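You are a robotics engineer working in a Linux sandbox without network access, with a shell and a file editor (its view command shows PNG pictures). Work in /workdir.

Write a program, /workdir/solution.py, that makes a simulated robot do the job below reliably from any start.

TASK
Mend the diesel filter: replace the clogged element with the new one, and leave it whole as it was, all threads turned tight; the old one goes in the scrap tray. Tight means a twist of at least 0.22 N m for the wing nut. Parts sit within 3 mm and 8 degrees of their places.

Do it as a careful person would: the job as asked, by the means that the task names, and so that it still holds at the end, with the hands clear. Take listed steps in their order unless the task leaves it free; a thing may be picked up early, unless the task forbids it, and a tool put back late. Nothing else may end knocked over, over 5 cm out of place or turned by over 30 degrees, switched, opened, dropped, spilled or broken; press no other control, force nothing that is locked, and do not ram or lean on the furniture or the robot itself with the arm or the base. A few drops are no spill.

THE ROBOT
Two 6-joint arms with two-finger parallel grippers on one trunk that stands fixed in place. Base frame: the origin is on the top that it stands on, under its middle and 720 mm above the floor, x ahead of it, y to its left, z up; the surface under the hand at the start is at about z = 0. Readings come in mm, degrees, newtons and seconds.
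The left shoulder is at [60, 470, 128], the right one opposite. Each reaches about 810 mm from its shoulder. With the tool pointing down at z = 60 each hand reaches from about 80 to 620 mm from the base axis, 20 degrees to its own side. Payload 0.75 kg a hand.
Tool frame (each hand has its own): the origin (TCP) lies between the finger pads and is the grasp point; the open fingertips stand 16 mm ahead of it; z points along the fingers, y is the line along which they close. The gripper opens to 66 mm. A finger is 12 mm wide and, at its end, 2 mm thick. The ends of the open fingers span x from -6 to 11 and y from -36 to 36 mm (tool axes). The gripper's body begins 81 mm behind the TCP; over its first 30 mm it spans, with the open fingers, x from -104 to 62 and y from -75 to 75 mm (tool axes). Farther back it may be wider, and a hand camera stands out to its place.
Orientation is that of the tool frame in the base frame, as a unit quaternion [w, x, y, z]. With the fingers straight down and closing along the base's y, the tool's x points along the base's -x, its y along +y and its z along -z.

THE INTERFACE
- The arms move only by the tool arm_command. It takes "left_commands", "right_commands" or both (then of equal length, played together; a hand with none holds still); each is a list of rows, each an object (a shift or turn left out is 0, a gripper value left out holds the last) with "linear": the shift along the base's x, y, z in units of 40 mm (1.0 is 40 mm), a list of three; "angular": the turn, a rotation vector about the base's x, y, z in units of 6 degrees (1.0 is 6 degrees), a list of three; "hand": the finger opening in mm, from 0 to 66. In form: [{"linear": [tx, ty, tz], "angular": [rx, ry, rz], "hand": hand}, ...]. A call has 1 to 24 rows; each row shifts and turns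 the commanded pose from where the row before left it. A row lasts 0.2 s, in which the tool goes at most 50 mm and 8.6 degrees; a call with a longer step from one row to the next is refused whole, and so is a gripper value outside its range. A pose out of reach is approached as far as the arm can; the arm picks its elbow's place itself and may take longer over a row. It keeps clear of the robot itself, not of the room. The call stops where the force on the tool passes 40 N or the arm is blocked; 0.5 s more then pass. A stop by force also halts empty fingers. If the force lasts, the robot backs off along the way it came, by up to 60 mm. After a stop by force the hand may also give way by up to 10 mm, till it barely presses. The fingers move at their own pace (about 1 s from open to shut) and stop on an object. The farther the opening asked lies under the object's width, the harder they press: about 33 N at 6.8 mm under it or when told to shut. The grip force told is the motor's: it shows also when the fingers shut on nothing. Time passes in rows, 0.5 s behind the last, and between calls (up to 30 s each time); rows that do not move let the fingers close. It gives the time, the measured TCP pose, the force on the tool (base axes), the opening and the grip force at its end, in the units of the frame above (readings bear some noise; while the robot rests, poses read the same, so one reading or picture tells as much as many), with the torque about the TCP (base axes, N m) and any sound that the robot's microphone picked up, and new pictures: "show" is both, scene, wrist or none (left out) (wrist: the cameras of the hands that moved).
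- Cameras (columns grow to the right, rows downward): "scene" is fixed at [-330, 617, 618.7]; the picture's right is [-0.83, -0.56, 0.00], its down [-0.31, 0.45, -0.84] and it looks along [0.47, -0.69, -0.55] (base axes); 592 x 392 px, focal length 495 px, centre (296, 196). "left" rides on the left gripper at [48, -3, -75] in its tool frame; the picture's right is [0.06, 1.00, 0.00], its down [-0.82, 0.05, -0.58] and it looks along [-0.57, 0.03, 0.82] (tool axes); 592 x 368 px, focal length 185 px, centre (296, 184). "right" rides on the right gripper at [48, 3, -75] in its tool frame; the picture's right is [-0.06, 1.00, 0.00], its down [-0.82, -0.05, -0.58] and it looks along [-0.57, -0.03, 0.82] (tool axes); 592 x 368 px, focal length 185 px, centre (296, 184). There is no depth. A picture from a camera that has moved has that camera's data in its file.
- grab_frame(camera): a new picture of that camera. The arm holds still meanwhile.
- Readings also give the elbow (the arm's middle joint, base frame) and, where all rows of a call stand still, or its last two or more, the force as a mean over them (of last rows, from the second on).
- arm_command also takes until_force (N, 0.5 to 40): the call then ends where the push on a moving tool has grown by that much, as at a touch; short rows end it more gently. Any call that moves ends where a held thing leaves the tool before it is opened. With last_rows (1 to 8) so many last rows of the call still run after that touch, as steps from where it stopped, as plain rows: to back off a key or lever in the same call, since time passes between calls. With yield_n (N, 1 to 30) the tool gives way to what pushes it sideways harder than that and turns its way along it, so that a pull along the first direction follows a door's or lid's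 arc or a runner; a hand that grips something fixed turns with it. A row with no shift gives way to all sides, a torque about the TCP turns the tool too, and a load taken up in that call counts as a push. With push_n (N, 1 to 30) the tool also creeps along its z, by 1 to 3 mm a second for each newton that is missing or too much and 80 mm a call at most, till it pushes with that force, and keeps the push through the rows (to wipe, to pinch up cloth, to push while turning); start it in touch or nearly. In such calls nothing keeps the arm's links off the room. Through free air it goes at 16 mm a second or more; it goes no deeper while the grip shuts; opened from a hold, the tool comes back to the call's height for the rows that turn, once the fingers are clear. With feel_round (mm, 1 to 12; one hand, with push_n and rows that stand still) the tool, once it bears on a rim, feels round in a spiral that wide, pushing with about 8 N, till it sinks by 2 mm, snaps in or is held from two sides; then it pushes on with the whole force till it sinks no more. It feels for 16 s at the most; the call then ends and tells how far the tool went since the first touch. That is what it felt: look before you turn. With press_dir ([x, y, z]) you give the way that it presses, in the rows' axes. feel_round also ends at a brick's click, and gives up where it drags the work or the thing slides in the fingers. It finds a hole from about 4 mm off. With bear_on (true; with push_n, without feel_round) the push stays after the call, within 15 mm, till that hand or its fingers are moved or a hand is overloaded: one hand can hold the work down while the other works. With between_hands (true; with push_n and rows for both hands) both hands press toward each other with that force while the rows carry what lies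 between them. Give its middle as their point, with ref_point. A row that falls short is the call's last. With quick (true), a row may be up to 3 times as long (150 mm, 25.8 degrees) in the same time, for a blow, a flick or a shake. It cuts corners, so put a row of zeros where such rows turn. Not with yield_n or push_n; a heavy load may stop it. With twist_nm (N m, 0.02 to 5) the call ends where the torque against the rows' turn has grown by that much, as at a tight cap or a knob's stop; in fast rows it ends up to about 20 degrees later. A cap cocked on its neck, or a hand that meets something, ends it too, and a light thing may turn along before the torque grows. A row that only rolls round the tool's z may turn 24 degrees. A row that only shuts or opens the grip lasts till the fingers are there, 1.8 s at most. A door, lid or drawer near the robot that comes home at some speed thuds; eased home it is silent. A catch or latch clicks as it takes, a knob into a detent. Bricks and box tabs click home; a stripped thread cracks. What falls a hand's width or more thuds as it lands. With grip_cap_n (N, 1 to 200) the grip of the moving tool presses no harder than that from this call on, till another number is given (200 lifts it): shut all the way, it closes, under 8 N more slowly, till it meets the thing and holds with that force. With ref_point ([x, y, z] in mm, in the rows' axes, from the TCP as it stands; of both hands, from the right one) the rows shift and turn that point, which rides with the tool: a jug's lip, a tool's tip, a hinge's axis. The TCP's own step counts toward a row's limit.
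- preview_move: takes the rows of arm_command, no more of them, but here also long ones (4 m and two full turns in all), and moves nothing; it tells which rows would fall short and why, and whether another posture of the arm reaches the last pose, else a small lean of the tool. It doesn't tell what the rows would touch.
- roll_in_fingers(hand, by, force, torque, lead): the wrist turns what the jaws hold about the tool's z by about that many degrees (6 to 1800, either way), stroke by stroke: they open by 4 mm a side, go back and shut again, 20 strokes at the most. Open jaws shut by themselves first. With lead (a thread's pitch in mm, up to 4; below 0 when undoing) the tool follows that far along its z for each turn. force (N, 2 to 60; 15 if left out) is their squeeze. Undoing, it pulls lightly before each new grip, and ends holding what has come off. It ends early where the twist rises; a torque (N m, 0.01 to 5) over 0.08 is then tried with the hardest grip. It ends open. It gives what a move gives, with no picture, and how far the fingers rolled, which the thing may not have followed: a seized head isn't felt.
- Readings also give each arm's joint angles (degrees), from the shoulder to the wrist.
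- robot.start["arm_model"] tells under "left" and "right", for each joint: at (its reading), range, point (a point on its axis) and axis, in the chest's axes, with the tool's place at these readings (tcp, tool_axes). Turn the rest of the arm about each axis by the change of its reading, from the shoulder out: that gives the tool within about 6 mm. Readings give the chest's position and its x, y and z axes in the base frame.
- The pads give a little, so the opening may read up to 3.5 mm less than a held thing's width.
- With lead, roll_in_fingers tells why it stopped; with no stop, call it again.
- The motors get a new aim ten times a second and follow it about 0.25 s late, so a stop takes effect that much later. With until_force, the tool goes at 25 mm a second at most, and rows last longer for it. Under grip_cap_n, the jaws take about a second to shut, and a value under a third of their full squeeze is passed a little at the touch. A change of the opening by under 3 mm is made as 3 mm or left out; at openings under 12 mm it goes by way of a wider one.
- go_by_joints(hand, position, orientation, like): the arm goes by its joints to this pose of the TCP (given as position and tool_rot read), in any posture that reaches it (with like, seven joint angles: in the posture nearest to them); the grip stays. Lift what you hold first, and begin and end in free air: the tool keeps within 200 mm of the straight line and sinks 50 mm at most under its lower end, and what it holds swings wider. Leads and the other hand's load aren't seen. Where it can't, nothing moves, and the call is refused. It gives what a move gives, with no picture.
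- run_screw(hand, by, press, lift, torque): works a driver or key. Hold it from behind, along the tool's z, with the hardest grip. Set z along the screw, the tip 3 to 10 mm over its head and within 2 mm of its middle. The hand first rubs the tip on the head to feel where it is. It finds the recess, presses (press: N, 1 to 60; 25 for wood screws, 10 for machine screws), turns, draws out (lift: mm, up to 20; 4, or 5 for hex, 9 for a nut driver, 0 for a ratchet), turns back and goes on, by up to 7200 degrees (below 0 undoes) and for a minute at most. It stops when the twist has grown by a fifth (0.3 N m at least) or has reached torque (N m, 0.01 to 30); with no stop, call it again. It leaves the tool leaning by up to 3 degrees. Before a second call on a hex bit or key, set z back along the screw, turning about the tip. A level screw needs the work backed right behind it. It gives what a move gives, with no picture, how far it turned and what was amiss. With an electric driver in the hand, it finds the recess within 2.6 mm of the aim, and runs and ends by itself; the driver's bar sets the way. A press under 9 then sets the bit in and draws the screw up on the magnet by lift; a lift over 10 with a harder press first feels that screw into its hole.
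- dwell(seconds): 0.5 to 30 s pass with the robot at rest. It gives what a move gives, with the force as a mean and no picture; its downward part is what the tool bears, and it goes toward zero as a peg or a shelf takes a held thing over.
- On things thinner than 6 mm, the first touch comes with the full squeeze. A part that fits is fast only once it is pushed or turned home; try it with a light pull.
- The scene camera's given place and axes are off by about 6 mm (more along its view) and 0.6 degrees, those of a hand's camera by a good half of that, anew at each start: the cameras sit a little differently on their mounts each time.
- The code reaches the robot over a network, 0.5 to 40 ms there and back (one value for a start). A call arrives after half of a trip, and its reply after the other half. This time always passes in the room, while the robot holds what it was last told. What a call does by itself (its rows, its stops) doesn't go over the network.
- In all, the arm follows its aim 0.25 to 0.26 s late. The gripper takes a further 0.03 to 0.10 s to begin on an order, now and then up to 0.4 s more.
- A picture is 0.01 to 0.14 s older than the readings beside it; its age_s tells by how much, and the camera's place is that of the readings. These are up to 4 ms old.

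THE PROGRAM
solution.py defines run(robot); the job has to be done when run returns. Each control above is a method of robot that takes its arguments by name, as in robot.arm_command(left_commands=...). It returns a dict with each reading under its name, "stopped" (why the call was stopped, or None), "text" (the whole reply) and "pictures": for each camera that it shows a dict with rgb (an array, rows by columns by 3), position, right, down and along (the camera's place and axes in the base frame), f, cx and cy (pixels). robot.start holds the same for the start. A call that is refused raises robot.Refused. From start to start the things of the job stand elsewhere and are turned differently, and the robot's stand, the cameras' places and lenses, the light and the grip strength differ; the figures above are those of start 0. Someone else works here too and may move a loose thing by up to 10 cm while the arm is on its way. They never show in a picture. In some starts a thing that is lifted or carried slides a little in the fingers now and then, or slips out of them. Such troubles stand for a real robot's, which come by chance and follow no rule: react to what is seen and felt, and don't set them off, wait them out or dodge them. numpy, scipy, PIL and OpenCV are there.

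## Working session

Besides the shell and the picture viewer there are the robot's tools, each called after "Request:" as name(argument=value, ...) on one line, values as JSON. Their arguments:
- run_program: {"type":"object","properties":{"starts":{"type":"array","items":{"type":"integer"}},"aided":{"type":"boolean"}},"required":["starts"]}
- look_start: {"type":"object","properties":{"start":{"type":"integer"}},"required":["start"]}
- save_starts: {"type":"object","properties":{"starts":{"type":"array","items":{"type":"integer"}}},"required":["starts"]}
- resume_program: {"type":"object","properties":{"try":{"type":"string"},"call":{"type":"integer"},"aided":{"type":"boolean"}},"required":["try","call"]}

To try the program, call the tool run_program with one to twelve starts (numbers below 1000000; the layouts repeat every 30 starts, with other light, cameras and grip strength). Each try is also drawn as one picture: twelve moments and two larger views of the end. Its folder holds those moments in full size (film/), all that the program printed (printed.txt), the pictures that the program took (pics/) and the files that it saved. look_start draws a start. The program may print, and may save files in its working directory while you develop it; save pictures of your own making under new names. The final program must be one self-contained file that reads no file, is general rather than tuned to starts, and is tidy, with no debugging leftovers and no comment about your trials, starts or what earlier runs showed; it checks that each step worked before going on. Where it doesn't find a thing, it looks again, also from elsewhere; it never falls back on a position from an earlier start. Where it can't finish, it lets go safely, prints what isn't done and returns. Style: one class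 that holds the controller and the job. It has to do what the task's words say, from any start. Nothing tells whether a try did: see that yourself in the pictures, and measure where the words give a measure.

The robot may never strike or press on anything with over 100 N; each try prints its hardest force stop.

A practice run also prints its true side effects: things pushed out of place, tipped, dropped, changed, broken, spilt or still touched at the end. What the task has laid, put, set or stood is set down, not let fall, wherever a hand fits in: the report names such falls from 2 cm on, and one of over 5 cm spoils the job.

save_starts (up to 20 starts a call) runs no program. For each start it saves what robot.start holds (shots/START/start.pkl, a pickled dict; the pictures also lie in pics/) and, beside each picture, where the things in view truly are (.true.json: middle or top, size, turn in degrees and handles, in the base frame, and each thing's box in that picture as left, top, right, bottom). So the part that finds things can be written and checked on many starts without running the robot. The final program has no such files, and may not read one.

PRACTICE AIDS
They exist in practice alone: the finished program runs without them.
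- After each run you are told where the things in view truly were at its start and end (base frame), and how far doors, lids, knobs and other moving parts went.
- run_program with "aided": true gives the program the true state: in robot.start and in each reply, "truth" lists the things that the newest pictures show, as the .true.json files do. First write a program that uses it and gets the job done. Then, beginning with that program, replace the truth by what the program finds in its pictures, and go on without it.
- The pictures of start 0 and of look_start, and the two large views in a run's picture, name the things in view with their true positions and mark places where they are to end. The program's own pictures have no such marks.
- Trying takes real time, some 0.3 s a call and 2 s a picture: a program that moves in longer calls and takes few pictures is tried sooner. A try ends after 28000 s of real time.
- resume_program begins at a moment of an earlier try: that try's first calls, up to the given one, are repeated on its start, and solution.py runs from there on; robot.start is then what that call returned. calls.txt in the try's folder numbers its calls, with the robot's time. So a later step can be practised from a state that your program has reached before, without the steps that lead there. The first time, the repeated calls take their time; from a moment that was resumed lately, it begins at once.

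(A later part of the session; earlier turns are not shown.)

```bash
cd /workdir; ls runs | tail -5; ls runs/051_start221; wc -l src/*; cat dev/show.sh; cat dev/off.py
```

```text
051_start218
051_start219
051_start220
051_start221
051_start222
calls.txt
film
film.png
out.txt
pics
printed.txt
solution.py
state.pkl
  105 src/00_head.py
    8 src/05_init.py
   94 src/10_kin.py
  178 src/20_motion.py
  149 src/30_calib.py
  191 src/40_fit.py
  195 src/50_find.py
  200 src/55_plan.py
  625 src/60_job.py
 1745 total
#!/bin/bash
# show.sh run from-pattern [width]
awk -v pat="$2" '$0 ~ pat {on=1} on' /workdir/runs/$1/out.txt | cut -c1-${3:-170} | sed -E 's/ +/ /g; s/ \]/]/g; s/\[ /[/g; s/-> None//'
import sys,glob,pickle,time; sys.path.insert(0,'/workdir/dev')
from vis import tile,save,circle
def source(parts=None):
    fs=sorted(glob.glob('/workdir/src/[0-9]*.py'))
    return ''.join(open(f).read() for f in fs)
exec(compile(source(),'src','exec'))
np.set_printoptions(precision=2, suppress=True, linewidth=170)
def offline(start):
    j=FilterJob.__new__(FilterJob); j.robot=Record(start=start); j.now=start
    j.arms={h:j.arm_model(h) for h in SIDE}; j.survey=[]; j.matches=[]; j.white={}
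    return j
def overlay(j,v,lines,s=2,crop=None,col=(255,0,255),pts=None):
    im=cv2.resize(v.rgb,None,fx=s,fy=s,interpolation=cv2.INTER_CUBIC)
    for L in lines:
        u=(j.project(v,L)+0.5)*s-0.5
        if np.abs(u).max()<1e5: cv2.polylines(im,[np.round(u*16).astype(np.int32)],False,col,1,cv2.LINE_AA,4)
    if pts is not None:
        for p in pts: cv2.circle(im,tuple(np.round(((np.array(p)+.5)*s-.5)*16).astype(int)),16,(0,255,255),-1,cv2.LINE_AA,4)
    if crop is not None:
        c,r=crop; u=((j.project(v,c)+.5)*s).astype(int); r=int(r*s)
        im=cv2.copyMakeBorder(im,r,r,r,r,cv2.BORDER_CONSTANT); u=np.clip(u,0,[im.shape[1]-2*r,im.shape[0]-2*r]); im=im[u[1]:u[1]+2*r,u[0]:u[0]+2*r]
    return im
def scatter(x,y,c=None,size=(300,240),yr=None,title='',mark=None):
    x=np.asarray(x,float); y=np.asarray(y,float); im=np.full((size[1],size[0],3),255,np.uint8)
    xr=(x.min(),x.max()+1e-9); yr=yr or (y.min(),y.max()+1e-9)
    f=lambda a,b:(int(10+(a-xr[0])/(xr[1]-xr[0])*(size[0]-20)),int(size[1]-10-(b-yr[0])/(yr[1]-yr[0])*(size[1]-20)))
    cv2.line(im,f(xr[0],0),f(xr[1],0),(180,180,180))
    for i in range(len(x)): cv2.circle(im,f(x[i],y[i]),2,c[i] if c is not None else (0,0,0),-1 if mark is None or mark[i] else 1)
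    cv2.putText(im,'%s x%.1f..%.1f y%.1f..%.1f'%(title,*xr,*yr),(3,10),0,0.35,(0,0,0)); cv2.rectangle(im,(0,0),(size[0]-1,size[1]-1),(0,0,0))
    return im
def load(path):
    d=pickle.load(open(path,'rb')); j=FilterJob.__new__(FilterJob); j.robot=Record(start=d.pop('start')); j.__dict__.update(d); return j
def grid(im,corner,scale,step=20):
    im=np.ascontiguousarray(im.astype(np.uint8))
    for x in range(int(np.ceil(corner[0]/step))*step,int(corner[0]+im.shape[1]*scale),step):
        u=int((x-corner[0])/scale); cv2.line(im,(u,0),(u,6),(255,255,0)); cv2.putText(im,str(x),(u-10,16),0,0.3,(255,255,0))
    for y in range(int(np.ceil(corner[1]/step))*step,int(corner[1]+im.shape[0]*scale),step):
        u=int((y-corner[1])/scale); cv2.line(im,(0,u),(6,u),(255,255,0)); cv2.putText(im,str(y),(8,u+3),0,0.3,(255,255,0))
    return im
import os
SURV={int(d.split('start')[1]):d+'/state.pkl' for d in glob.glob('/workdir/runs/03[123]_start*') if os.path.exists(d+'/state.pkl')}
def mosaic(j,corner,sc,size,z=0,views=None):
    import warnings; L=[]
    for v in views or j.survey:
        seen=j.plan(v,j.clear_of_fingers(v),corner,sc,size,z)>250
        f=j.plan(v,v.rgb,corner,sc,size,z).astype(np.float32); f[~seen]=np.nan; L.append(f)
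    with warnings.catch_warnings():
        warnings.simplefilter('ignore'); return np.nan_to_num(np.nanmedian(np.array(L),0)).astype(np.uint8)
_load=load
def load(path):
    j=_load(path)
    for v in list(j.survey)+list(getattr(j,'views',[]))+list(getattr(j,'vs',[])): v.tints={}
    if not hasattr(j,'parts'):
        j.parts={n:Record(name=n,foot=None,mounted=n!='new element',hand=None,yaw=0.0) for n,z in PARTS.items()}; j.active=None
    return j
_load2=load
def load(path):
    j=_load2(path)
    for n,p in j.parts.items(): p.__dict__.update(zip(FIGURES,PARTS[n])); p.__dict__.setdefault('axis',UP); p.__dict__.setdefault('rescues',0)
    return j
```

```bash
cd /workdir; cat src/60_job*
```

```text
    # ------------------------------------------------------------------ handling

    def stand_by(self, hand):
        """Put a hand out of the other's way."""
        self.rise(hand, TRAVEL + 15)
        self.follow(hand, self.route(hand, (STAND_BY[hand], DOWN)))

    def travel(self, hand, place, rot, opening=None):
        """Up to where the hand and its load clear everything, and across to a place."""
        if self.active not in (None, hand):
            self.stand_by(self.active)
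        self.active, load = hand, self.arms[hand].load
        z = TRAVEL if load is None else self.carry_height(load)
        self.rise(hand, z)
        self.take_aim(hand)
        self.follow(hand, self.route(hand, (np.r_[place[:2], z], rot)), opening=opening)

    def look_round(self, hand, place, z=np.inf):
        """Views of a place from several sides, from the travelling height or as far down toward z as there is room."""
        views, heading, load = [], self.heading(hand, place), self.arms[hand].load
        for offset in (-110, 0, 110):
            rot = pointing_down(heading + offset)
            position = np.r_[place[:2], TRAVEL if load is None else self.carry_height(load)] - 8 * rot[:, 0]
            for _ in range(30):
                if self.strain(hand, position, rot) > 0 or self.clearance(position, rot, load) < 12:
                    position[:2] += 15 * self.homeward(hand, position)
            self.travel(hand, position, rot, 66 if load is None else None)
            while position[2] - 12 > z and self.clearance(position - 12 * UP, rot) > 12:
                position[2] -= 12
            self.move(hand, position, rot, step=20)
            views.append(self.look(hand))
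            self.follow_cover(views[-1])
        return views

    def follow_cover(self, view):
        """Keep track of the parked cover, which is tall enough to be in a hand's way; tells whether it has moved."""
        cover = self.parts['cover']
        if cover.mounted or cover.fell or cover is self.arms[view.hand].load:
            return False
        foot, likeness = self.spot_part(cover, [view], cover.foot, 110)
        moved = likeness > 0.62 and np.linalg.norm(foot - cover.foot) > 12
        if moved:
            cover.foot = foot
        return moved

    def find_stud(self, hand):
        """Measure the stud's place afresh from above it, following the filter if it has moved; gives the view."""
        rot = self.arms[hand].goal[1]
        for least_share in (0.5, 0.35, 0.35):
            view = self.look(hand)
            if self.arms[hand].load is not None:
                self.check_hold(hand, view)
            stud, share = self.fit_stud([view], self.stud)
            if share >= least_share:
                self.stud = stud
                return view
            views = self.look_round(hand, self.stud)
            stud, share = self.fit_stud(views, self.stud)
            self.stud = stud if share > 0.35 else self.spot_filter(views, self.stud, 120)[0]
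            self.travel(hand, self.stud, rot)
        raise Trouble('the filter does not show')

    def find_tray(self, hand):
        """Check the scrap tray's place from above it, and look round if it has moved; tells whether it has."""
        views, before = [self.look(hand)], self.tray.middle
        for _ in range(3):
            tray, likeness = self.spot_tray(views, before - 220, (440, 440))
            moved = np.linalg.norm(tray.middle - before) > 12
            if likeness > 0.37 and (len(views) > 1 or not moved):
                self.tray = tray
                return moved
            views += self.look_round(hand, tray.middle if likeness > 0.37 else before)
        raise Trouble('the scrap tray does not show')

    def adopt(self, part, views, pose):
        """Take the pose at which the views show a loose part as its own."""
        part.foot, part.axis = pose.foot, pose.axis
        if upright(pose):
            part.foot = self.fit_part(part, views, pose.foot)
            if part.name == 'wing nut':
                part.yaw = self.wing_direction(views, part.foot)[0] - 90

    def sight(self, hand, part, rot):
        """Look at a loose part from just above it: it has to stand there, unless a search has just shown that."""
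        self.move(hand, self.clear_above(part.foot + (part.height + 55) * UP, rot, part), rot, step=15)
        views = [self.look(hand)]
        pose = self.spot_pose(part, views, part.foot, 7, [part.foot[2]])
        if pose.odds > 1 and upright(pose):
            self.adopt(part, views, pose)
        elif not part.just_found:
            raise Mishap('the %s does not stand where it should' % part.name)

    def doubt(self, part, pose):
        """Odds against a pose: the first survey already showed the like of a small part there, or grips there failed."""
        before = self.spot_pose(part, self.survey, pose.middle, 2, [pose.level]).odds if pose.level + part.height < 50 else 0
        return 1.5 * max(0, before - 0.35) + 0.2 * sum(np.linalg.norm(place[:2] - pose.middle) < 25 for place, _ in self.tried)

    def guesses(self, part, views, place):
        """Poses round a place at which far views may show a part, the likeliest first."""
        spots = place + 48 * np.mgrid[-3:4, -3:4].reshape(2, -1).T
        poses = [self.spot_pose(part, views, spot, 24, self.levels(spot)[:2]) for spot in spots]
        poses = [pose for pose in poses if not self.taken(pose.middle, part)]
        for name, levels in (('cover', (124, 134)), ('old element', [100]), ('new element', [100])):
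            if self.parts[name].mounted and part.height < 50 and np.linalg.norm(place - self.stud) < 150:
                poses.append(self.spot_pose(part, views, self.stud, 24, levels))
                break
        poses = [pose for pose in poses if pose.odds > 0.65]
        for pose in poses:
            pose.odds += 0.25 * (self.on_ground(self.ground.room, pose.middle)[0] > 3) - self.doubt(part, pose)
        return sorted((pose for pose in poses if pose.odds > 0.6), key=lambda pose: -pose.odds)

    def search(self, part):
        """Find a loose part, first round the place where it last was and then all over the table."""
        last, checked, best = part.foot[:2], [], (0, None, None)
        places = np.array(list(product((40, 190, 340), (-330, -165, 0, 165, 330))))
        for count, place in enumerate([last, *places[np.argsort(np.linalg.norm(places - last, axis=1))]]):
            for guess in self.guesses(part, self.look_round(self.nearer_hand(place), place), place)[:4]:
                if best[0] < 1.2 and all(np.linalg.norm(guess.middle - spot) > 12 for spot in checked):
                    checked.append(guess.middle)
                    views = self.look_round(self.nearer_hand(guess.middle), guess.middle, guess.level + part.height + 45)
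                    levels = [guess.level] if guess.level > 9 else self.levels(guess.middle)
                    pose = self.spot_pose(part, views, guess.middle, 14, levels)
                    best = max(best, (min(1.5, pose.odds) - self.doubt(part, pose), views, pose), key=lambda entry: entry[0])
            if best[0] > max(0.85, 1.1 - 0.04 * count):
                part.just_found = True
                return self.adopt(part, *best[1:])
        raise Trouble('the %s does not show' % part.name)

    def grasp(self, hand, part, rot):
        """Come down round a part and shut the fingers on it."""
        position, grounded = self.grip_position(part, part.foot, part.axis, rot)
        top = part.foot[2] + part.height * part.axis[2] + part.girth * np.hypot(*part.axis[:2])
        hover = np.r_[position[:2], max(position[2] + 6, top + 22)]
        self.tried.append((position, rot))
        part.just_found = False
        self.poise(hand, hover if part.mounted else self.clear_above(hover, rot, part), rot)
        if grounded and not part.mounted:
            rests = self.sink(hand, position[2] + 5, stride=10) or self.sink(hand, position[2] - 6)
        else:
            rests = self.sink(hand, position[2], stride=15)
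        if rests and (part.mounted or self.pose(hand)[0][2] > position[2] + 11):
            raise Mishap('the fingers met something beside the %s' % part.name)
        if rests:
            self.relax(hand)
        self.shut_on(hand, part)
        self.tried.pop()

    def relax(self, hand):
        """Stop pressing down, but stay where the hand rests."""
        position = self.pose(hand)[0]
        self.move(hand, position + 0.4 * UP, self.arms[hand].goal[1])
        if self.pose(hand)[0][2] > position[2] + 1.2:
            self.sink(hand, position[2] + 0.4)

    def shut_on(self, hand, part):
        self.set_fingers(hand, 0)
        least = part.width if upright(part) else min(part.width, 2 * part.girth)
        if not least - 3 < self.width(hand) < part.width + 3:
            raise Mishap('the fingers did not shut on the %s' % part.name)
        position, rot = self.pose(hand)
        part.held_foot, part.held_axis = (part.foot - position) @ rot * [1, 0, 1], part.axis @ rot * [1, 0, 1]
        part.held_width, self.arms[hand].load = self.width(hand), part

    def let_go(self, hand):
        """Stop pressing and open the fingers round the part that they hold."""
        part = self.arms[hand].load
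        self.relax(hand)
        part.foot, part.axis, part.fell, self.arms[hand].load = self.held_point(hand), UP, False, None
        self.set_fingers(hand, part.opening)

    def check_hold(self, hand, view):
        """Measure how the part sits in the fingers; it is a mishap if it has swung far."""
        part = self.arms[hand].load
        lean = upright_lean(part.held_axis)
        if excess_lean(lean):
            return
        angle, shift = self.spot_slide(view, part) if part.height > 50 else (0, 0)
        if abs(angle) > 4 or np.linalg.norm(shift) > 4:
            part.held_foot, part.held_axis = shift + turn('y', angle) @ part.held_foot, turn('y', angle) @ part.held_axis
        foot, axis, share = self.fit_held(view, part)
        if share > 0.45:
            part.held_foot = foot
            if part.height > 50 or axis @ part.held_axis < np.cos(np.radians(3)):
                part.held_axis = axis
        if abs(upright_lean(part.held_axis) - lean) > 8:
            raise Mishap('the %s has swung in the fingers' % part.name)

    def held_pose(self, part, rot, foot, slant=(0, 0)):
        """The tool's pose, near the given axes, that has the held part's foot at a point and its axis up."""
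        rot = from_vector(np.degrees(np.cross(rot @ part.held_axis, np.r_[slant, 1]))) @ rot
        return foot - rot @ part.held_foot, rot

    def held_point(self, hand, up=0.0):
        """The point of the held part's axis that lies so far over its foot."""
        part, (position, rot) = self.arms[hand].load, self.pose(hand)
        return position + rot @ (part.held_foot + up * part.held_axis)

    def lower(self, hand, height, stride=1.0):
        """Lower the held part's foot to a height, or until it rests; tells whether it rests."""
        return self.sink(hand, self.pose(hand)[0][2] - self.held_point(hand)[2] + height, stride)

    def resting_rot(self, part, yaw):
        """The tool's axes that put the held part down: upright if the hand can lean so far, else flat."""
        lean = upright_lean(part.held_axis)
        if excess_lean(lean) > RIGHTS_ITSELF:
            lean -= 90 * np.sign(lean)
        return pointing_down(yaw, np.clip(lean, LEANS[0], LEANS[-1]))

    def set_down(self, hand, place, yaw):
        """Put the held part down on the surface at a place, and see that it stands there."""
        part = self.arms[hand].load
        self.travel(hand, place, self.resting_rot(part, yaw))
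        view = self.look(hand)
        self.check_hold(hand, view)
        rot = self.resting_rot(part, yaw)
        aslant = rot @ part.held_axis * [1, 1, 0]
        position = place + part.girth * np.linalg.norm(aslant) * UP - part.height / 2 * aslant - rot @ part.held_foot
        if self.follow_cover(view) and self.clearance(position, rot, part) < 15:
            raise Mishap('the cover has been put in the way')
        self.move(hand, self.clear_above(position + 25 * UP, rot, part), rot, step=20)
        if not self.sink(hand, position[2] + 6, stride=10):
            self.sink(hand, position[2] - 14)
        self.let_go(hand)
        part.foot = np.r_[part.foot[:2] + part.height / 2 * aslant[:2], place[2]]
        self.rise(hand, part.foot[2] + part.height + 40)
        self.sight(hand, part, self.eased(hand, position, rot)[1])

    def fetch(self, hand, part):
        """Pick up a part that stands loose, looking for it on the way."""
        for _ in range(2):
            rot = self.plan_grip(hand, part)[0]
            self.travel(hand, part.foot, rot, part.opening)
            if not self.follow_cover(self.look(hand)):
                break
        self.sight(hand, part, rot)
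        if part.name == 'wing nut':
            rot = pointing_down(self.yaw(hand) + wrap(part.yaw - self.yaw(hand), 180))
        self.grasp(hand, part, rot)

    # ------------------------------------------------------------------ parts on the stud

    def stud_lean(self, hand, part):
        """The lean that a hand needs to hold a part over the stud."""
        return 0.0 if part.name == 'wing nut' else self.lean_for(hand, np.r_[self.stud, self.carry_height(part)])

    def stud_rot(self, hand, lean):
        return pointing_down(self.heading(hand, self.stud), lean)

    def inspect(self, hand, part):
        """Look whether a part is on the stud; tells whether it also is down on its seat."""
        self.travel(hand, self.stud, self.stud_rot(hand, self.lean_for(hand, np.r_[self.stud, TRAVEL])))
        views = [self.find_stud(hand)]
        foot = np.r_[self.stud, part.seat]
        if self.seat_likeness(part, views[0]) < part.sits:
            views += self.look_round(hand, self.stud)
        part.mounted = np.median([self.seat_likeness(part, view) for view in views]) >= part.sits
        if part.mounted and part.name == 'cover':
            height = self.fit_part(part, views, foot, rise=4)[2]
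            foot[2] = height if height > part.seat + 4 else part.seat
        if part.mounted:
            part.foot, part.axis = foot, UP
        return part.mounted and foot[2] == part.seat

    def take_off(self, hand, part):
        """Take hold of a part that is on the stud."""
        rot = self.stud_rot(hand, self.stud_lean(hand, part))
        self.travel(hand, self.stud, rot, part.opening)
        self.find_stud(hand)
        part.foot = np.r_[self.stud, part.foot[2]]
        self.grasp(hand, part, rot)

    def find_tip(self, hand, rot):
        """Bring the held part's hole onto the stud's tip, feeling for it in a spiral."""
        part = self.arms[hand].load
        self.travel(hand, self.stud, rot)
        self.find_stud(hand)
        if part.gate < STUD_TOP:
            self.poise(hand, *self.held_pose(part, rot, np.r_[self.stud, STUD_TOP + 4]), within=1.0)
< truncated lines 279-313 >

    def reach_nut(self, hand, least_yaw):
        """Bring the open hand over the nut on the stud; gives the yaw, from the least one on, that takes its wings."""
        nut, (low, high), views = self.parts['wing nut'], self.nut_yaws(hand), []
        for yaw in (low + 15, high - 15):
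            self.travel(hand, self.stud, pointing_down(yaw), nut.opening)
            views.append(self.find_stud(hand))
        nut.foot[:2] = self.stud
        yaw = least_yaw + (self.wing_direction(views, nut.foot)[0] - 90 - least_yaw) % 180
        self.travel(hand, self.stud, pointing_down(yaw))
        return yaw

    def grip_nut(self, hand, yaw):
        """Take the nut on the stud by the ends of its wings, near a yaw; gives the yaw."""
        nut = self.parts['wing nut']
        self.arms[hand].load = None
        self.set_fingers(hand, nut.opening)
        if abs(yaw - self.yaw(hand)) > 5:
            self.roll(hand, yaw - self.yaw(hand))
        view = self.find_stud(hand)
        nut.foot[:2] = self.stud
        heading, clearness = self.wing_direction([view], nut.foot)
        error = wrap(heading - 90 - yaw, 180)
        if clearness > 0.3 and abs(error) > 25:
            raise Mishap('the wing nut has not turned with the fingers')
        if clearness > 0.3 and abs(error) > 6:
            yaw += error
            self.roll(hand, error)
        self.poise(hand, nut.foot + nut.grip * UP, pointing_down(yaw), drop=5, within=0.5)
        self.shut_on(hand, nut)
        return yaw

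    def turn_nut(self, hand, angle):
        climb = angle / 360 * PITCH
        self.roll(hand, angle, climb)
        self.parts['wing nut'].foot[2] += climb

    def nut_is_free(self, hand):
        """Pull lightly: a nut that is off its thread comes up."""
        position, rot = self.pose(hand)
        self.move(hand, position + 2 * UP, rot, step=1.0)
        for _ in range(6):
            if self.now[hand + '_force'][2] < -7:
                break
            if self.pose(hand)[0][2] > position[2] + 3.5:
                return True
            self.glide(hand, 1.2 * UP)
        self.move(hand, position, rot, step=1.5)
        return False

    def twist(self, hand):
        """Torque against a clockwise turn, the wrist's own friction included."""
        return self.now[hand + '_ft_torque'][2]

    def unscrew_nut(self, hand):
        """Turn the nut off its thread, half a turn at a time; it ends in the fingers."""
        nut, (low, high) = self.parts['wing nut'], self.nut_yaws(hand)
        yaw = self.reach_nut(hand, low - 20)
        for _ in range(14):
            self.turn_nut(hand, high - self.grip_nut(hand, yaw))
            yaw = self.yaw(hand) - 180
            if nut.foot[2] > nut.seat + 5.1 and self.nut_is_free(hand):
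                return
        raise Trouble('the wing nut does not come off')

    def start_nut(self, hand):
        """Set the nut on the stud and turn it till a light pull shows that it has taken the thread."""
        nut = self.parts['wing nut']
        self.fetch(hand, nut)
        for _ in range(4):
            self.find_tip(hand, pointing_down(self.nut_yaws(hand)[1]))
            self.roll(hand, -180)
            if not self.nut_is_free(hand):
                nut.foot, nut.mounted = np.r_[self.stud, nut.gate - 0.5], True
                return
        raise Mishap('the wing nut does not take the thread')

    def tighten_nut(self, hand, yaw):
        """Turn the nut down, in ever smaller steps as the twist grows, until it is tight."""
        nut, low = self.parts['wing nut'], self.nut_yaws(hand)[0]
        friction, twist = [], 0.0
        for _ in range(14):
            left, slipping = self.grip_nut(hand, yaw) - low, False
            while left > 1 and not slipping:
                running = nut.foot[2] > nut.seat + 1.7 and twist < 0.1
                angle = min(left, 45 if running else np.clip((TIGHTEN_TO - twist) / 0.025, 2.5, 10))
                self.turn_nut(hand, -angle)
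                left -= angle
                reading = self.twist(hand)
                friction += [reading] * int(running)
                twist = max(twist - 0.03, reading - min(0.1, np.median(friction or [0.1])))
                slipping = self.width(hand) < nut.held_width - 0.8
                if twist >= (TIGHT + 0.03 if slipping else TIGHTEN_TO):
                    self.roll(hand, 2)
                    return self.let_go(hand)
            yaw = low + 20 + (self.yaw(hand) - low - 20) % 180
        raise Trouble('the wing nut does not get tight')

    # ------------------------------------------------------------------ the job

    def sweep(self, hand, position, rot):
        """Go high over the table to a pose that need not be met."""
        try:
            self.move(hand, position, rot, step=35)
        except Mishap:
            self.take_aim(hand)

    def survey_table(self, lift, twist):
        """Look over the table with both hands, so much higher and turned, and calibrate them by the pictures."""
        for hand, side in SIDE.items():
            for x, y, z, yaw, pitch, roll in ((170, 160, 270, 0, 0, 0), (170, 70, 215, 65, 0, 0), (150, 50, 215, 0, 0, -14),
                                              (170, 70, 215, -65, 0, 0), (60, 210, 240, -120, 0, 0), (110, 280, 215, -170, 0, 0),
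                                              (100, 240, 210, 0, 18, 0), (190, 260, 190, -20, 0, 8)):
                rot = turn('x', side * roll) @ turn('z', side * (yaw + twist)) @ turn('y', pitch) @ DOWN
                self.sweep(hand, [x, side * y, z + lift], rot)
                self.add_to_survey(self.look(hand))
            self.sweep(hand, STAND_BY[hand], DOWN)
            self.set_white(hand)
        return self.calibrate()

    def find_things(self):
        """Find the filter, the new element and the scrap tray, and map the room between them."""
        element, corner, size = self.parts['new element'], np.array([-80.0, -420.0]), (450, 840)
        for hand in SIDE:
            way = STAND_BY[hand] - self.pose(hand)[0]
            self.guess_aim(hand)
            self.take_aim(hand, 30 * way / max(30, np.linalg.norm(way)))
            self.sweep(hand, STAND_BY[hand], DOWN)
            self.take_aim(hand)
        for lift, twist in ((0, 0), (20, 15), (10, -15)):
            misfit = self.survey_table(lift, twist)
            self.stud, filter_likeness = self.spot_filter(self.survey, np.array([190, 0]), 160)
            self.tray, tray_likeness = self.spot_tray(self.survey, corner, size)
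            spot, likeness = self.peak(self.likeness(element, self.survey, corner, 1.5, (300, 560), 9), corner, 1.5)
            if misfit < 1 and filter_likeness > 0.5 and tray_likeness > 0.37 and likeness > 0.4:
                for part in self.parts.values():
                    part.foot = np.r_[self.stud, part.seat] if part.mounted else np.r_[spot, 9]
                return self.map_ground()
        raise Trouble('the filter, the new element or the scrap tray does not show')

    def nearer_hand(self, place):
        return min(SIDE, key=lambda hand: np.linalg.norm(place[:2] - self.arms[hand].points[1, :2]))

    def hand_for(self, part):
        """The hand that reaches both a part and the stud with less strain."""
        places = [np.r_[xy, self.carry_height(part)] for xy in (part.foot[:2], self.stud)]
        return min(SIDE, key=lambda hand: sum(max(0, self.stretch(hand, place, DOWN) - 480) ** 2 for place in places))

    def plan_parking(self, part):
        """The hand that takes a part off the filter, and the place and the yaw to stand it at."""
        plans = []
        for hand in SIDE:
            lean = self.lean_for(hand, np.r_[self.stud, self.carry_height(part)])
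            if lean == 0 or part.name == 'cover' or hand == self.nearer_hand(self.stud):
                cost, foot, yaw = self.parking_spot(hand, part, self.stud_lean(hand, part))
                cost += 3 * lean + 15 * (hand != self.active) + 40 * (hand != self.nearer_hand(self.stud))
                plans.append((cost, hand, foot, yaw))
        cost, *plan = min(plans, key=lambda plan: plan[0])
        if np.isinf(cost):
            raise Trouble('there is no room for the %s' % part.name)
        return plan

    def get(self, hand, part):
        """Take a part from the stud or from where it stands, and lift it clear."""
        if not part.mounted:
            self.fetch(hand, part)
        elif part.name == 'wing nut':
            self.unscrew_nut(hand)
        else:
            self.take_off(hand, part)
        part.mounted = False
        self.rise(hand, self.carry_height(part), step=8)

    def strip(self, part):
        """Take a part off the filter and stand it on the table."""
        if part.mounted:
            hand, place, yaw = self.plan_parking(part)
            self.get(hand, part)
            self.set_down(hand, place, yaw)

    def scrap(self, part):
        """Stand the old element in the middle of the scrap tray, and see that it is there."""
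        hand = self.nearer_hand(self.tray.middle)
        if part.mounted or part.fell or self.tray_depth(part.foot[:2]) < part.radius:
            self.get(hand, part)
            for _ in range(3):
                place = np.r_[self.tray.middle, 4]
                yaw = self.best_yaw(hand, part, place, upright_lean(part.held_axis))[0]
                self.travel(hand, place, self.resting_rot(part, yaw))
                if not self.find_tray(hand):
                    break
            self.set_down(hand, place, yaw)
        self.travel(hand, part.foot, pointing_down(self.best_yaw(hand, part, part.foot, 0)[0]))
        foot, likeness = self.spot_part(part, [self.look(hand)], part.foot, 30)
        self.find_tray(hand)
        if likeness < 0.85 * part.stands or self.tray_depth(foot[:2]) < part.radius:
            raise Mishap('the old element is not in the scrap tray')

    def mount(self, part):
        """Put a part on the stud, down on its seat."""
        if part.mounted and part.foot[2] == part.seat and not part.fell:
            return
        hand = self.hand_for(part)
        self.get(hand, part)
        rot = self.stud_rot(hand, upright_lean(part.held_axis))
        self.find_tip(hand, rot)
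        self.slide_home(hand, rot)
        self.let_go(hand)
        if not self.inspect(hand, part):
            raise Mishap('the %s is not on its seat' % part.name)

    def fasten(self, nut):
        """Screw the wing nut on, tight."""
        hand = self.hand_for(nut)
        if nut.mounted:
            yaw = self.reach_nut(hand, self.nut_yaws(hand)[0] + 20)
        else:
            self.start_nut(hand)
            yaw = self.yaw(hand) + 180
        self.tighten_nut(hand, yaw)
        if not self.inspect(hand, nut):
            raise Mishap('the wing nut is not on its seat')

    def empty_hand(self, hand):
        """Put whatever a hand holds on the table; a part that is on the stud stays there."""
        part = self.arms[hand].load
        if part is None:
            self.set_fingers(hand, min(66, self.width(hand) + 15))
        elif part.mounted:
            self.let_go(hand)
        else:
            lean = upright_lean(part.held_axis)
            lying = excess_lean(lean) > RIGHTS_ITSELF   # then it needs room for the slanted grip that stands it up
            _, foot, yaw = self.parking_spot(hand, part, np.clip(-lean if lying else lean, LEANS[0], LEANS[-1]), lying)
            if foot is None:
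                raise Trouble('there is no room for the %s' % part.name)
            self.set_down(hand, foot, yaw)

    def handy(self, part):
        """Whether a loose part stands clear of the filter, where the hand that needs it can take it at ease."""
        clear = np.linalg.norm(part.foot[:2] - self.stud) > (100 if part.height > 50 else 45)
        return clear and upright(part) and self.plan_grip(self.hand_for(part), part)[1] < 300

    def rescue(self, part):
        """Take a part that lies, or stands awkwardly, to a free spot of the table."""
        cost, hand, rot, part.foot, part.axis = self.plan_rescue(part)
        if cost > 1200:
            raise Trouble('no hand can get at the %s' % part.name)
        self.travel(hand, self.grip_position(part, part.foot, part.axis, rot)[0], rot, part.opening)
        self.grasp(hand, part, rot)
        part.rescues += 1
        self.rise(hand, self.carry_height(part), step=8)
        self.empty_hand(hand)

    def recover(self, part):
        """After a mishap: put down a part that is still held, or find where it has got to and stand it up."""
        hand = self.active
        if self.arms[hand].load is not None:
            return self.empty_hand(hand)
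        self.set_fingers(hand, part.opening)
        if part.mounted or np.linalg.norm(part.foot[:2] - self.stud) < 30:
            was_mounted, height = part.mounted, part.foot[2]
            self.inspect(hand, part)
            if part.mounted and part.name == 'wing nut':
                part.foot[2] = height if was_mounted else part.gate
        if not part.mounted:
            self.search(part)
            if not self.handy(part):
                self.rescue(part)

    def persist(self, step, part):
        """Do a step, and take it up again after each mishap."""
        self.tried, part.rescues = [], 0
        for attempt in range(14):
            try:
                if attempt:
                    self.recover(part)
                return step(part)
            except Mishap as mishap:
                print('Trying again: %s.' % mishap)
        raise Trouble('the %s could not be handled' % part.name)

    def withdraw(self):
        """End with the fingers empty and the hands clear of the work."""
        for _ in range(3):
            try:
                if self.active is not None:
                    self.empty_hand(self.active)
                    self.stand_by(self.active)
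                return
            except Trouble as trouble:
                print('While withdrawing: %s.' % trouble)

    def run(self):
        steps = [(self.strip, name, 'take off the ' + name) for name in ('wing nut', 'washer', 'cover', 'spring')]
        steps += [(self.scrap, 'old element', 'put the old element in the scrap tray')]
        steps += [(self.mount, name, 'put on the ' + name) for name in ('new element', 'spring', 'cover', 'washer')]
        steps += [(self.fasten, 'wing nut', 'screw the wing nut tight'),
                  (self.scrap, 'old element', 'see that the old element is still in the scrap tray')]
        try:
            self.find_things()
            while steps:
                self.persist(steps[0][0], self.parts[steps[0][1]])
                steps.pop(0)
            print('The filter is mended and the old element is in the scrap tray.')
        except Exception as trouble:
            print('Stopped: %s. Not done: %s.' % (trouble, '; '.join(words for _, _, words in steps)))
        self.withdraw()


def run(robot):
    FilterJob(robot).run()
```

```bash
cd /workdir; cat src/55_plan*
```

```text
    # ------------------------------------------------------------------ room for the hands and the parts

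    def agreement(self, corner, scale, size, z):
        """Plan of how well views from different places agree that the surface lies at height z."""
        patterns, scores = [], []
        for view in self.survey:
            seen = cv2.erode(self.plan(view, self.clear_of_fingers(view), corner, scale, size, z), np.ones((7, 7))) > 250
            flat = np.log(self.plan(view, cv2.GaussianBlur(self.tint(view, 'light'), (0, 0), 0.7), corner, scale, size, z) + 0.08)
            pattern = cv2.GaussianBlur(flat, (0, 0), 0.8) - cv2.GaussianBlur(flat, (0, 0), 2.5)
            pattern /= np.sqrt(cv2.GaussianBlur(pattern ** 2, (0, 0), 2.5) + 2e-5)
            energy = cv2.GaussianBlur(pattern ** 2, (0, 0), 5)
            scores += [cv2.GaussianBlur(pattern * seen * other, (0, 0), 5) / np.sqrt(energy * other_energy + 1e-4)
                       for position, other, other_energy in patterns if np.linalg.norm(position - view.position) > 60]
            patterns.append((view.position, pattern * seen, energy))
        return np.sort(scores, 0)[-2:].mean(0)

    def tray_depth(self, spots):
        """How far inside the scrap tray's rim some spots lie."""
        return ([75, 60] - np.abs((spots - self.tray.middle) @ turn('z', self.tray.yaw)[:2, :2])).min(-1)

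    def map_ground(self):
        """Map how far each spot is from anything but bare table, and how tall unknown things may be.

        They are taken to rise away from the known ground; ahead of the robot they may also have upright sides.
        """
        corner, scale, size = np.array([-160.0, -420.0]), 2.0, (360, 420)
        table, raised = (self.agreement(corner, scale, size, z) for z in (0, 9))
        spots = self.cells(corner, scale, size)
        in_tray = self.tray_depth(spots) > -5
        wood = self.stack(self.survey, lambda view: self.purity(view, 'wood'), corner, scale, size, 9)[0]
        board = self.disc_mean(self.disc_mean(wood > 0.5, 10) > 0.8, 12) > 0.01
        bare = (self.disc_mean((table > 0.55) & (table > raised), 7) > 0.5) & ~in_tray & ~board
        low = bare | in_tray | board | (raised > 0.6)
        for middle, radius, _ in self.obstacles() + self.bulk():
            low |= np.linalg.norm(spots - middle, axis=2) < radius + 25
        unknown = cv2.dilate(np.uint8((self.disc_mean(low, 12) < 0.5) & (spots[..., 0] > 290)), np.ones((25, 41)))
        ahead = unknown * cv2.dilate(scale * np.cumsum(unknown, axis=1, dtype=np.float32), np.ones((31, 1)))
        depth = np.maximum(ahead, scale * cv2.distanceTransform(np.uint8(~low), cv2.DIST_L2, 5))
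        self.ground = Record(corner=corner, scale=scale, spots=spots, tall=np.minimum(280, 2 * depth),
                             room=scale * cv2.distanceTransform(np.pad(np.uint8(bare), 1), cv2.DIST_L2, 5)[1:-1, 1:-1])

    def on_ground(self, layer, spots):
        """What a layer of the ground map holds at some spots."""
        return self.sample(layer, (np.reshape(spots, (1, -1, 2)) - self.ground.corner) / self.ground.scale)[0]

    def levels(self, spot):
        """The heights at which a part may have come to rest near a spot: tray, table, boards and the cup's foot."""
        if self.tray_depth(spot) > 0:
            return [4]
        if self.on_ground(self.ground.room, spot)[0] > 25:
            return [0]
        return [0, 9, 13] if np.linalg.norm(spot - self.stud) < 65 else [0, 9]

    def obstacles(self, but=None):
        """Upright cylinders, as middle, radius and top, round the feet of the mast and the arms, and the things."""
        things = [(np.zeros(2), 50, 90), (self.stud, 5, STUD_TOP), (self.stud, 35, 48)]
        things += [(arm.points[1, :2], radius, top) for arm in self.arms.values() for radius, top in ((105, 70), (65, 200))]
        return things + [(self.stud if part.mounted else part.foot[:2], part.radius, part.foot[2] + part.height)
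                         for part in self.parts.values() if part is not but]

    def bulk(self):
        """Cylinders round the filter and its plate into which only the fingers may go."""
        return [(self.stud, 32, 160), (self.stud, 80, 40)]

    def taken(self, spot, part):
        """Whether a spot of the table belongs to something other than this part."""
        return (self.on_ground(self.ground.tall, spot)[0] > 80
                or any(np.linalg.norm(spot - middle) < radius + 3 for middle, radius, _ in self.obstacles(part)))

    @staticmethod
    def hull(opening):
        """Points round the fingers, and points round the camera, the body and the wrist, in the tool's frame."""
        fingers = [(x * (8 + 0.2 * back), y * (opening / 2 + 3 + 0.4 * back), 16 - back)
                   for back in (0, 9, 18, 27, 50, 75) for x in (-1, 0, 1) for y in (-1, 1)]
        camera = [(x, y, -62) for x in (25, 48, 70) for y in (-25, 0, 25)]
        body = [(x, y, -81) for x in (-104, -62, -20, 20, 62) for y in (-75, -38, 0, 38, 75) if abs(x) < 30 or abs(y) < 50]
        wrist = [(x, y, z) for x in (-45, 45) for y in (-35, 0, 35) for z in (-140, -190)]
        return np.array(fingers), np.array(camera + body + wrist + [(-150, y, -110) for y in (-35, 0, 35)])

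    def rooms(self, position, rot, part=None):
        """The room, up to 40 mm, that a hand at a pose has from each thing but the part it is after."""
        rooms = []
        for points, grace, more in zip(self.hull(part.opening if part else 66), (15, -5), ([], self.bulk())):
            points = position + points @ rot.T
            (x, y, z), spots = points.T, points[:, :2]
            tall, free = self.on_ground(self.ground.tall, spots), self.on_ground(self.ground.room, spots)
            gaps = [(free + grace, 40), (np.abs(self.tray_depth(spots)) - 2, 35)]
            gaps += [(np.linalg.norm(spots - middle, axis=1) - radius, top) for middle, radius, top in self.obstacles(part) + more]
            rooms += [np.where(tall > 15, (z - tall) / 2, 40).min(), np.hypot(x - np.clip(x, -MAST_LEAN * z, 0), y).min() - 24]
            rooms += [np.maximum(gap, 2 * (z - top)).min() for gap, top in gaps]
        return np.minimum(40, rooms)

    def clearance(self, position, rot, part=None):
        return self.rooms(position, rot, part).min()

    def clear_above(self, position, rot, part):
        """The lowest place from a position upward at which a hand has room."""
        places = position + np.arange(0, 120, 6)[:, None] * UP
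        return max(places, key=lambda place: min(8, round(self.clearance(place, rot, part))))

    def eased(self, hand, position, rot):
        """A pose without its lean, if that is steep and the arm reaches there without it."""
        yaw, swing = self.yaw_and_swing(hand, position, rot)
        steep = np.linalg.norm(swing) > 20 and self.stretch(hand, position, DOWN) < WRIST_REACH
        return position, pointing_down(yaw) if steep else rot

    def route(self, hand, goal):
        """Poses on the way to a pose: straight, or through the free room in front of the shoulder if that is safer."""
        here, load = self.pose(hand), self.arms[hand].load
        start, end = self.eased(hand, *here), self.eased(hand, *goal)
        ways = [self.line(hand, start, end)]
        for rot in (start[1], end[1]):
            via = np.array([170, SIDE[hand] * 220, end[0][2]]), rot
            ways.append(self.line(hand, start, via) + self.line(hand, via, end))
        way = max(ways, key=lambda way: min([25] + [self.clearance(*pose, load) for pose in way]) + 4 * (way is ways[0]))
        before = [] if start[1] is here[1] else self.line(hand, here, start)
        return before + way + ([] if end[1] is goal[1] else self.line(hand, end, goal))

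    def homeward(self, hand, position):
        """Level direction from a place to the free room in front of a hand's shoulder."""
        way = np.array([200, SIDE[hand] * 250]) - position[:2]
        return way / max(15, np.linalg.norm(way))

    @staticmethod
    def carry_height(part):
        """Height of the TCP at which a held part clears the stud, also after sliding in the fingers."""
        return max(TRAVEL, STUD_TOP + 24 + part.grip)

    @staticmethod
    def grip_position(part, foot, axis, rot):
        """Where the TCP has to be for the pads to take a part, and whether the fingertips should feel for its ground."""
        held, ground = foot + part.hold * axis, foot[2] - part.girth * np.hypot(*axis[:2])
        least = 16 + (6 * abs(rot[2, 0]) + ground - held[2]) / -rot[2, 2]
        return held - max(least, part.grip - part.hold) * rot[:, 2], least > part.grip - part.hold - 2.5 or part.height < 5

    def awkwardness(self, hand, part, position, rot):
        """The cost of a hand's coming to a pose: for want of room, for strain, and for earlier tries of it."""
        over = np.r_[position[:2], self.carry_height(part)]
        offset = abs(self.yaw_and_swing(hand, position, rot)[0] - self.heading(hand, position))
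        strain = max(self.strain(hand, over, rot), self.strain(hand, position, rot), offset - 160)
        way = self.line(hand, (np.r_[self.stud, over[2]], pointing_down(self.heading(hand, self.stud))), (over, rot), 1000)
        rooms = np.min([self.rooms(*pose, part) for pose in [(position, rot), ((position + over) / 2, rot)] + way[::-4]], 0)
        tries = sum(np.linalg.norm(position - place) < 12 and np.linalg.norm(to_vector(rot @ axes.T)) < 20
                    for place, axes in self.tried)
        return 4 * np.linalg.norm(40 - rooms) + 10 * max(0, 5 - rooms.min()) + 0.15 * offset + 20 * strain + 100 * tries

    def best_yaw(self, hand, part, foot, lean, only=None):
        """The yaw, of all or of those given, at which a hand best has an upright part at a place, and its cost."""
        yaws = only or self.heading(hand, foot) + np.arange(-150, 151, 15)
        rots = [pointing_down(yaw, lean) for yaw in yaws]
        costs = [self.awkwardness(hand, part, self.grip_position(part, foot, UP, rot)[0], rot) for rot in rots]
        return yaws[np.argmin(costs)], min(costs)

    def parking_spot(self, hand, part, lean, lying=False):
        """A spot of bare table, with room all round, where a leaning hand can have a part: cost, foot and yaw."""
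        spots, room = self.ground.spots[::6, ::6].reshape(-1, 2), self.ground.room[::6, ::6].ravel()
        for middle, radius, top in self.obstacles(part) + self.bulk():
            wide = 45 if max(top, part.height) > 50 and top < 100 else 15
            room = np.minimum(room, np.linalg.norm(spots - middle, axis=1) - radius - wide)
        if part.height > 50:
            room = np.minimum(room, np.linalg.norm(spots - self.tray.middle, axis=1) - 75)
        reach = np.linalg.norm(spots - self.arms[hand].points[1, :2], axis=1)
        costs = (0.4 * np.linalg.norm(spots - self.stud, axis=1) + 3 * np.maximum(0, 55 - room) + 12 * np.maximum(0, 36 - room)
                 + 3 * np.maximum(0, 230 - reach) + np.maximum(0, reach - 400) + np.maximum(0, 60 - spots[:, 0]))
        costs[(room < 22) | (reach < 180) | (reach > 490)] = np.inf
        best = np.inf, None, None
        for _ in range(20):
            if costs.min() < best[0]:
                foot = np.r_[spots[costs.argmin()], 0]
                yaw, cost = self.best_yaw(hand, part, foot + lying * (part.girth - part.hold) * UP, lean)
                best = min(best, (costs.min() + cost, foot, yaw), key=lambda entry: entry[0])
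                costs[np.linalg.norm(spots - foot[:2], axis=1) < 20] = np.inf
        return best

    def plan_grip(self, hand, part):
        """The tool's axes with which a hand takes a part that stands loose so as to get it over the stud, and the cost."""
        wings = [part.yaw, part.yaw + 180] if part.name == 'wing nut' else None
        lean = 0 if wings else max(self.lean_for(hand, np.r_[xy, self.carry_height(part)]) for xy in (self.stud, part.foot[:2]))
        yaw, cost = self.best_yaw(hand, part, part.foot, lean, wings)
        return pointing_down(yaw, lean), cost

    def plan_rescue(self, part):
        """The best grip on a part that lies or stands awkwardly: cost, hand, tool axes, and the part's foot and axis.

        A lying part is taken aslant where there is room, so that leaning the hand the other way stands it up.
        """
        poses, plans = [(part.foot, part.axis)], []
        if upright(part):
            yaws = part.yaw + np.arange(0, 360, 180 if part.name == 'wing nut' else 20)
        else:
            yaws = np.degrees(np.arctan2(part.axis[1], part.axis[0])) + np.array([0, 180])
            if part.name not in ('wing nut', 'cover'):
                poses.append((part.foot + part.height * part.axis, -part.axis))
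        for hand, yaw, lean, (foot, axis) in product(SIDE, yaws, LEANS, poses):
            rot = pointing_down(yaw, lean)
            tilt = excess_lean(upright_lean(axis @ rot))
            cost = self.awkwardness(hand, part, self.grip_position(part, foot, axis, rot)[0], rot)
            cost += (3 * tilt + 4 * abs(lean) * axis[2] if tilt < RIGHTS_ITSELF else 200 * (1 + part.rescues) + abs(lean))
            plans.append((cost + 40 * (hand != self.nearer_hand(self.stud)), hand, rot, foot, axis))
        return min(plans, key=lambda plan: plan[0])
```

```bash
cd /workdir; dev/show.sh 051_start221 "get.*old element" 200 | grep -v "^ *pose 0" | head -150
```

```text
(no output)
```

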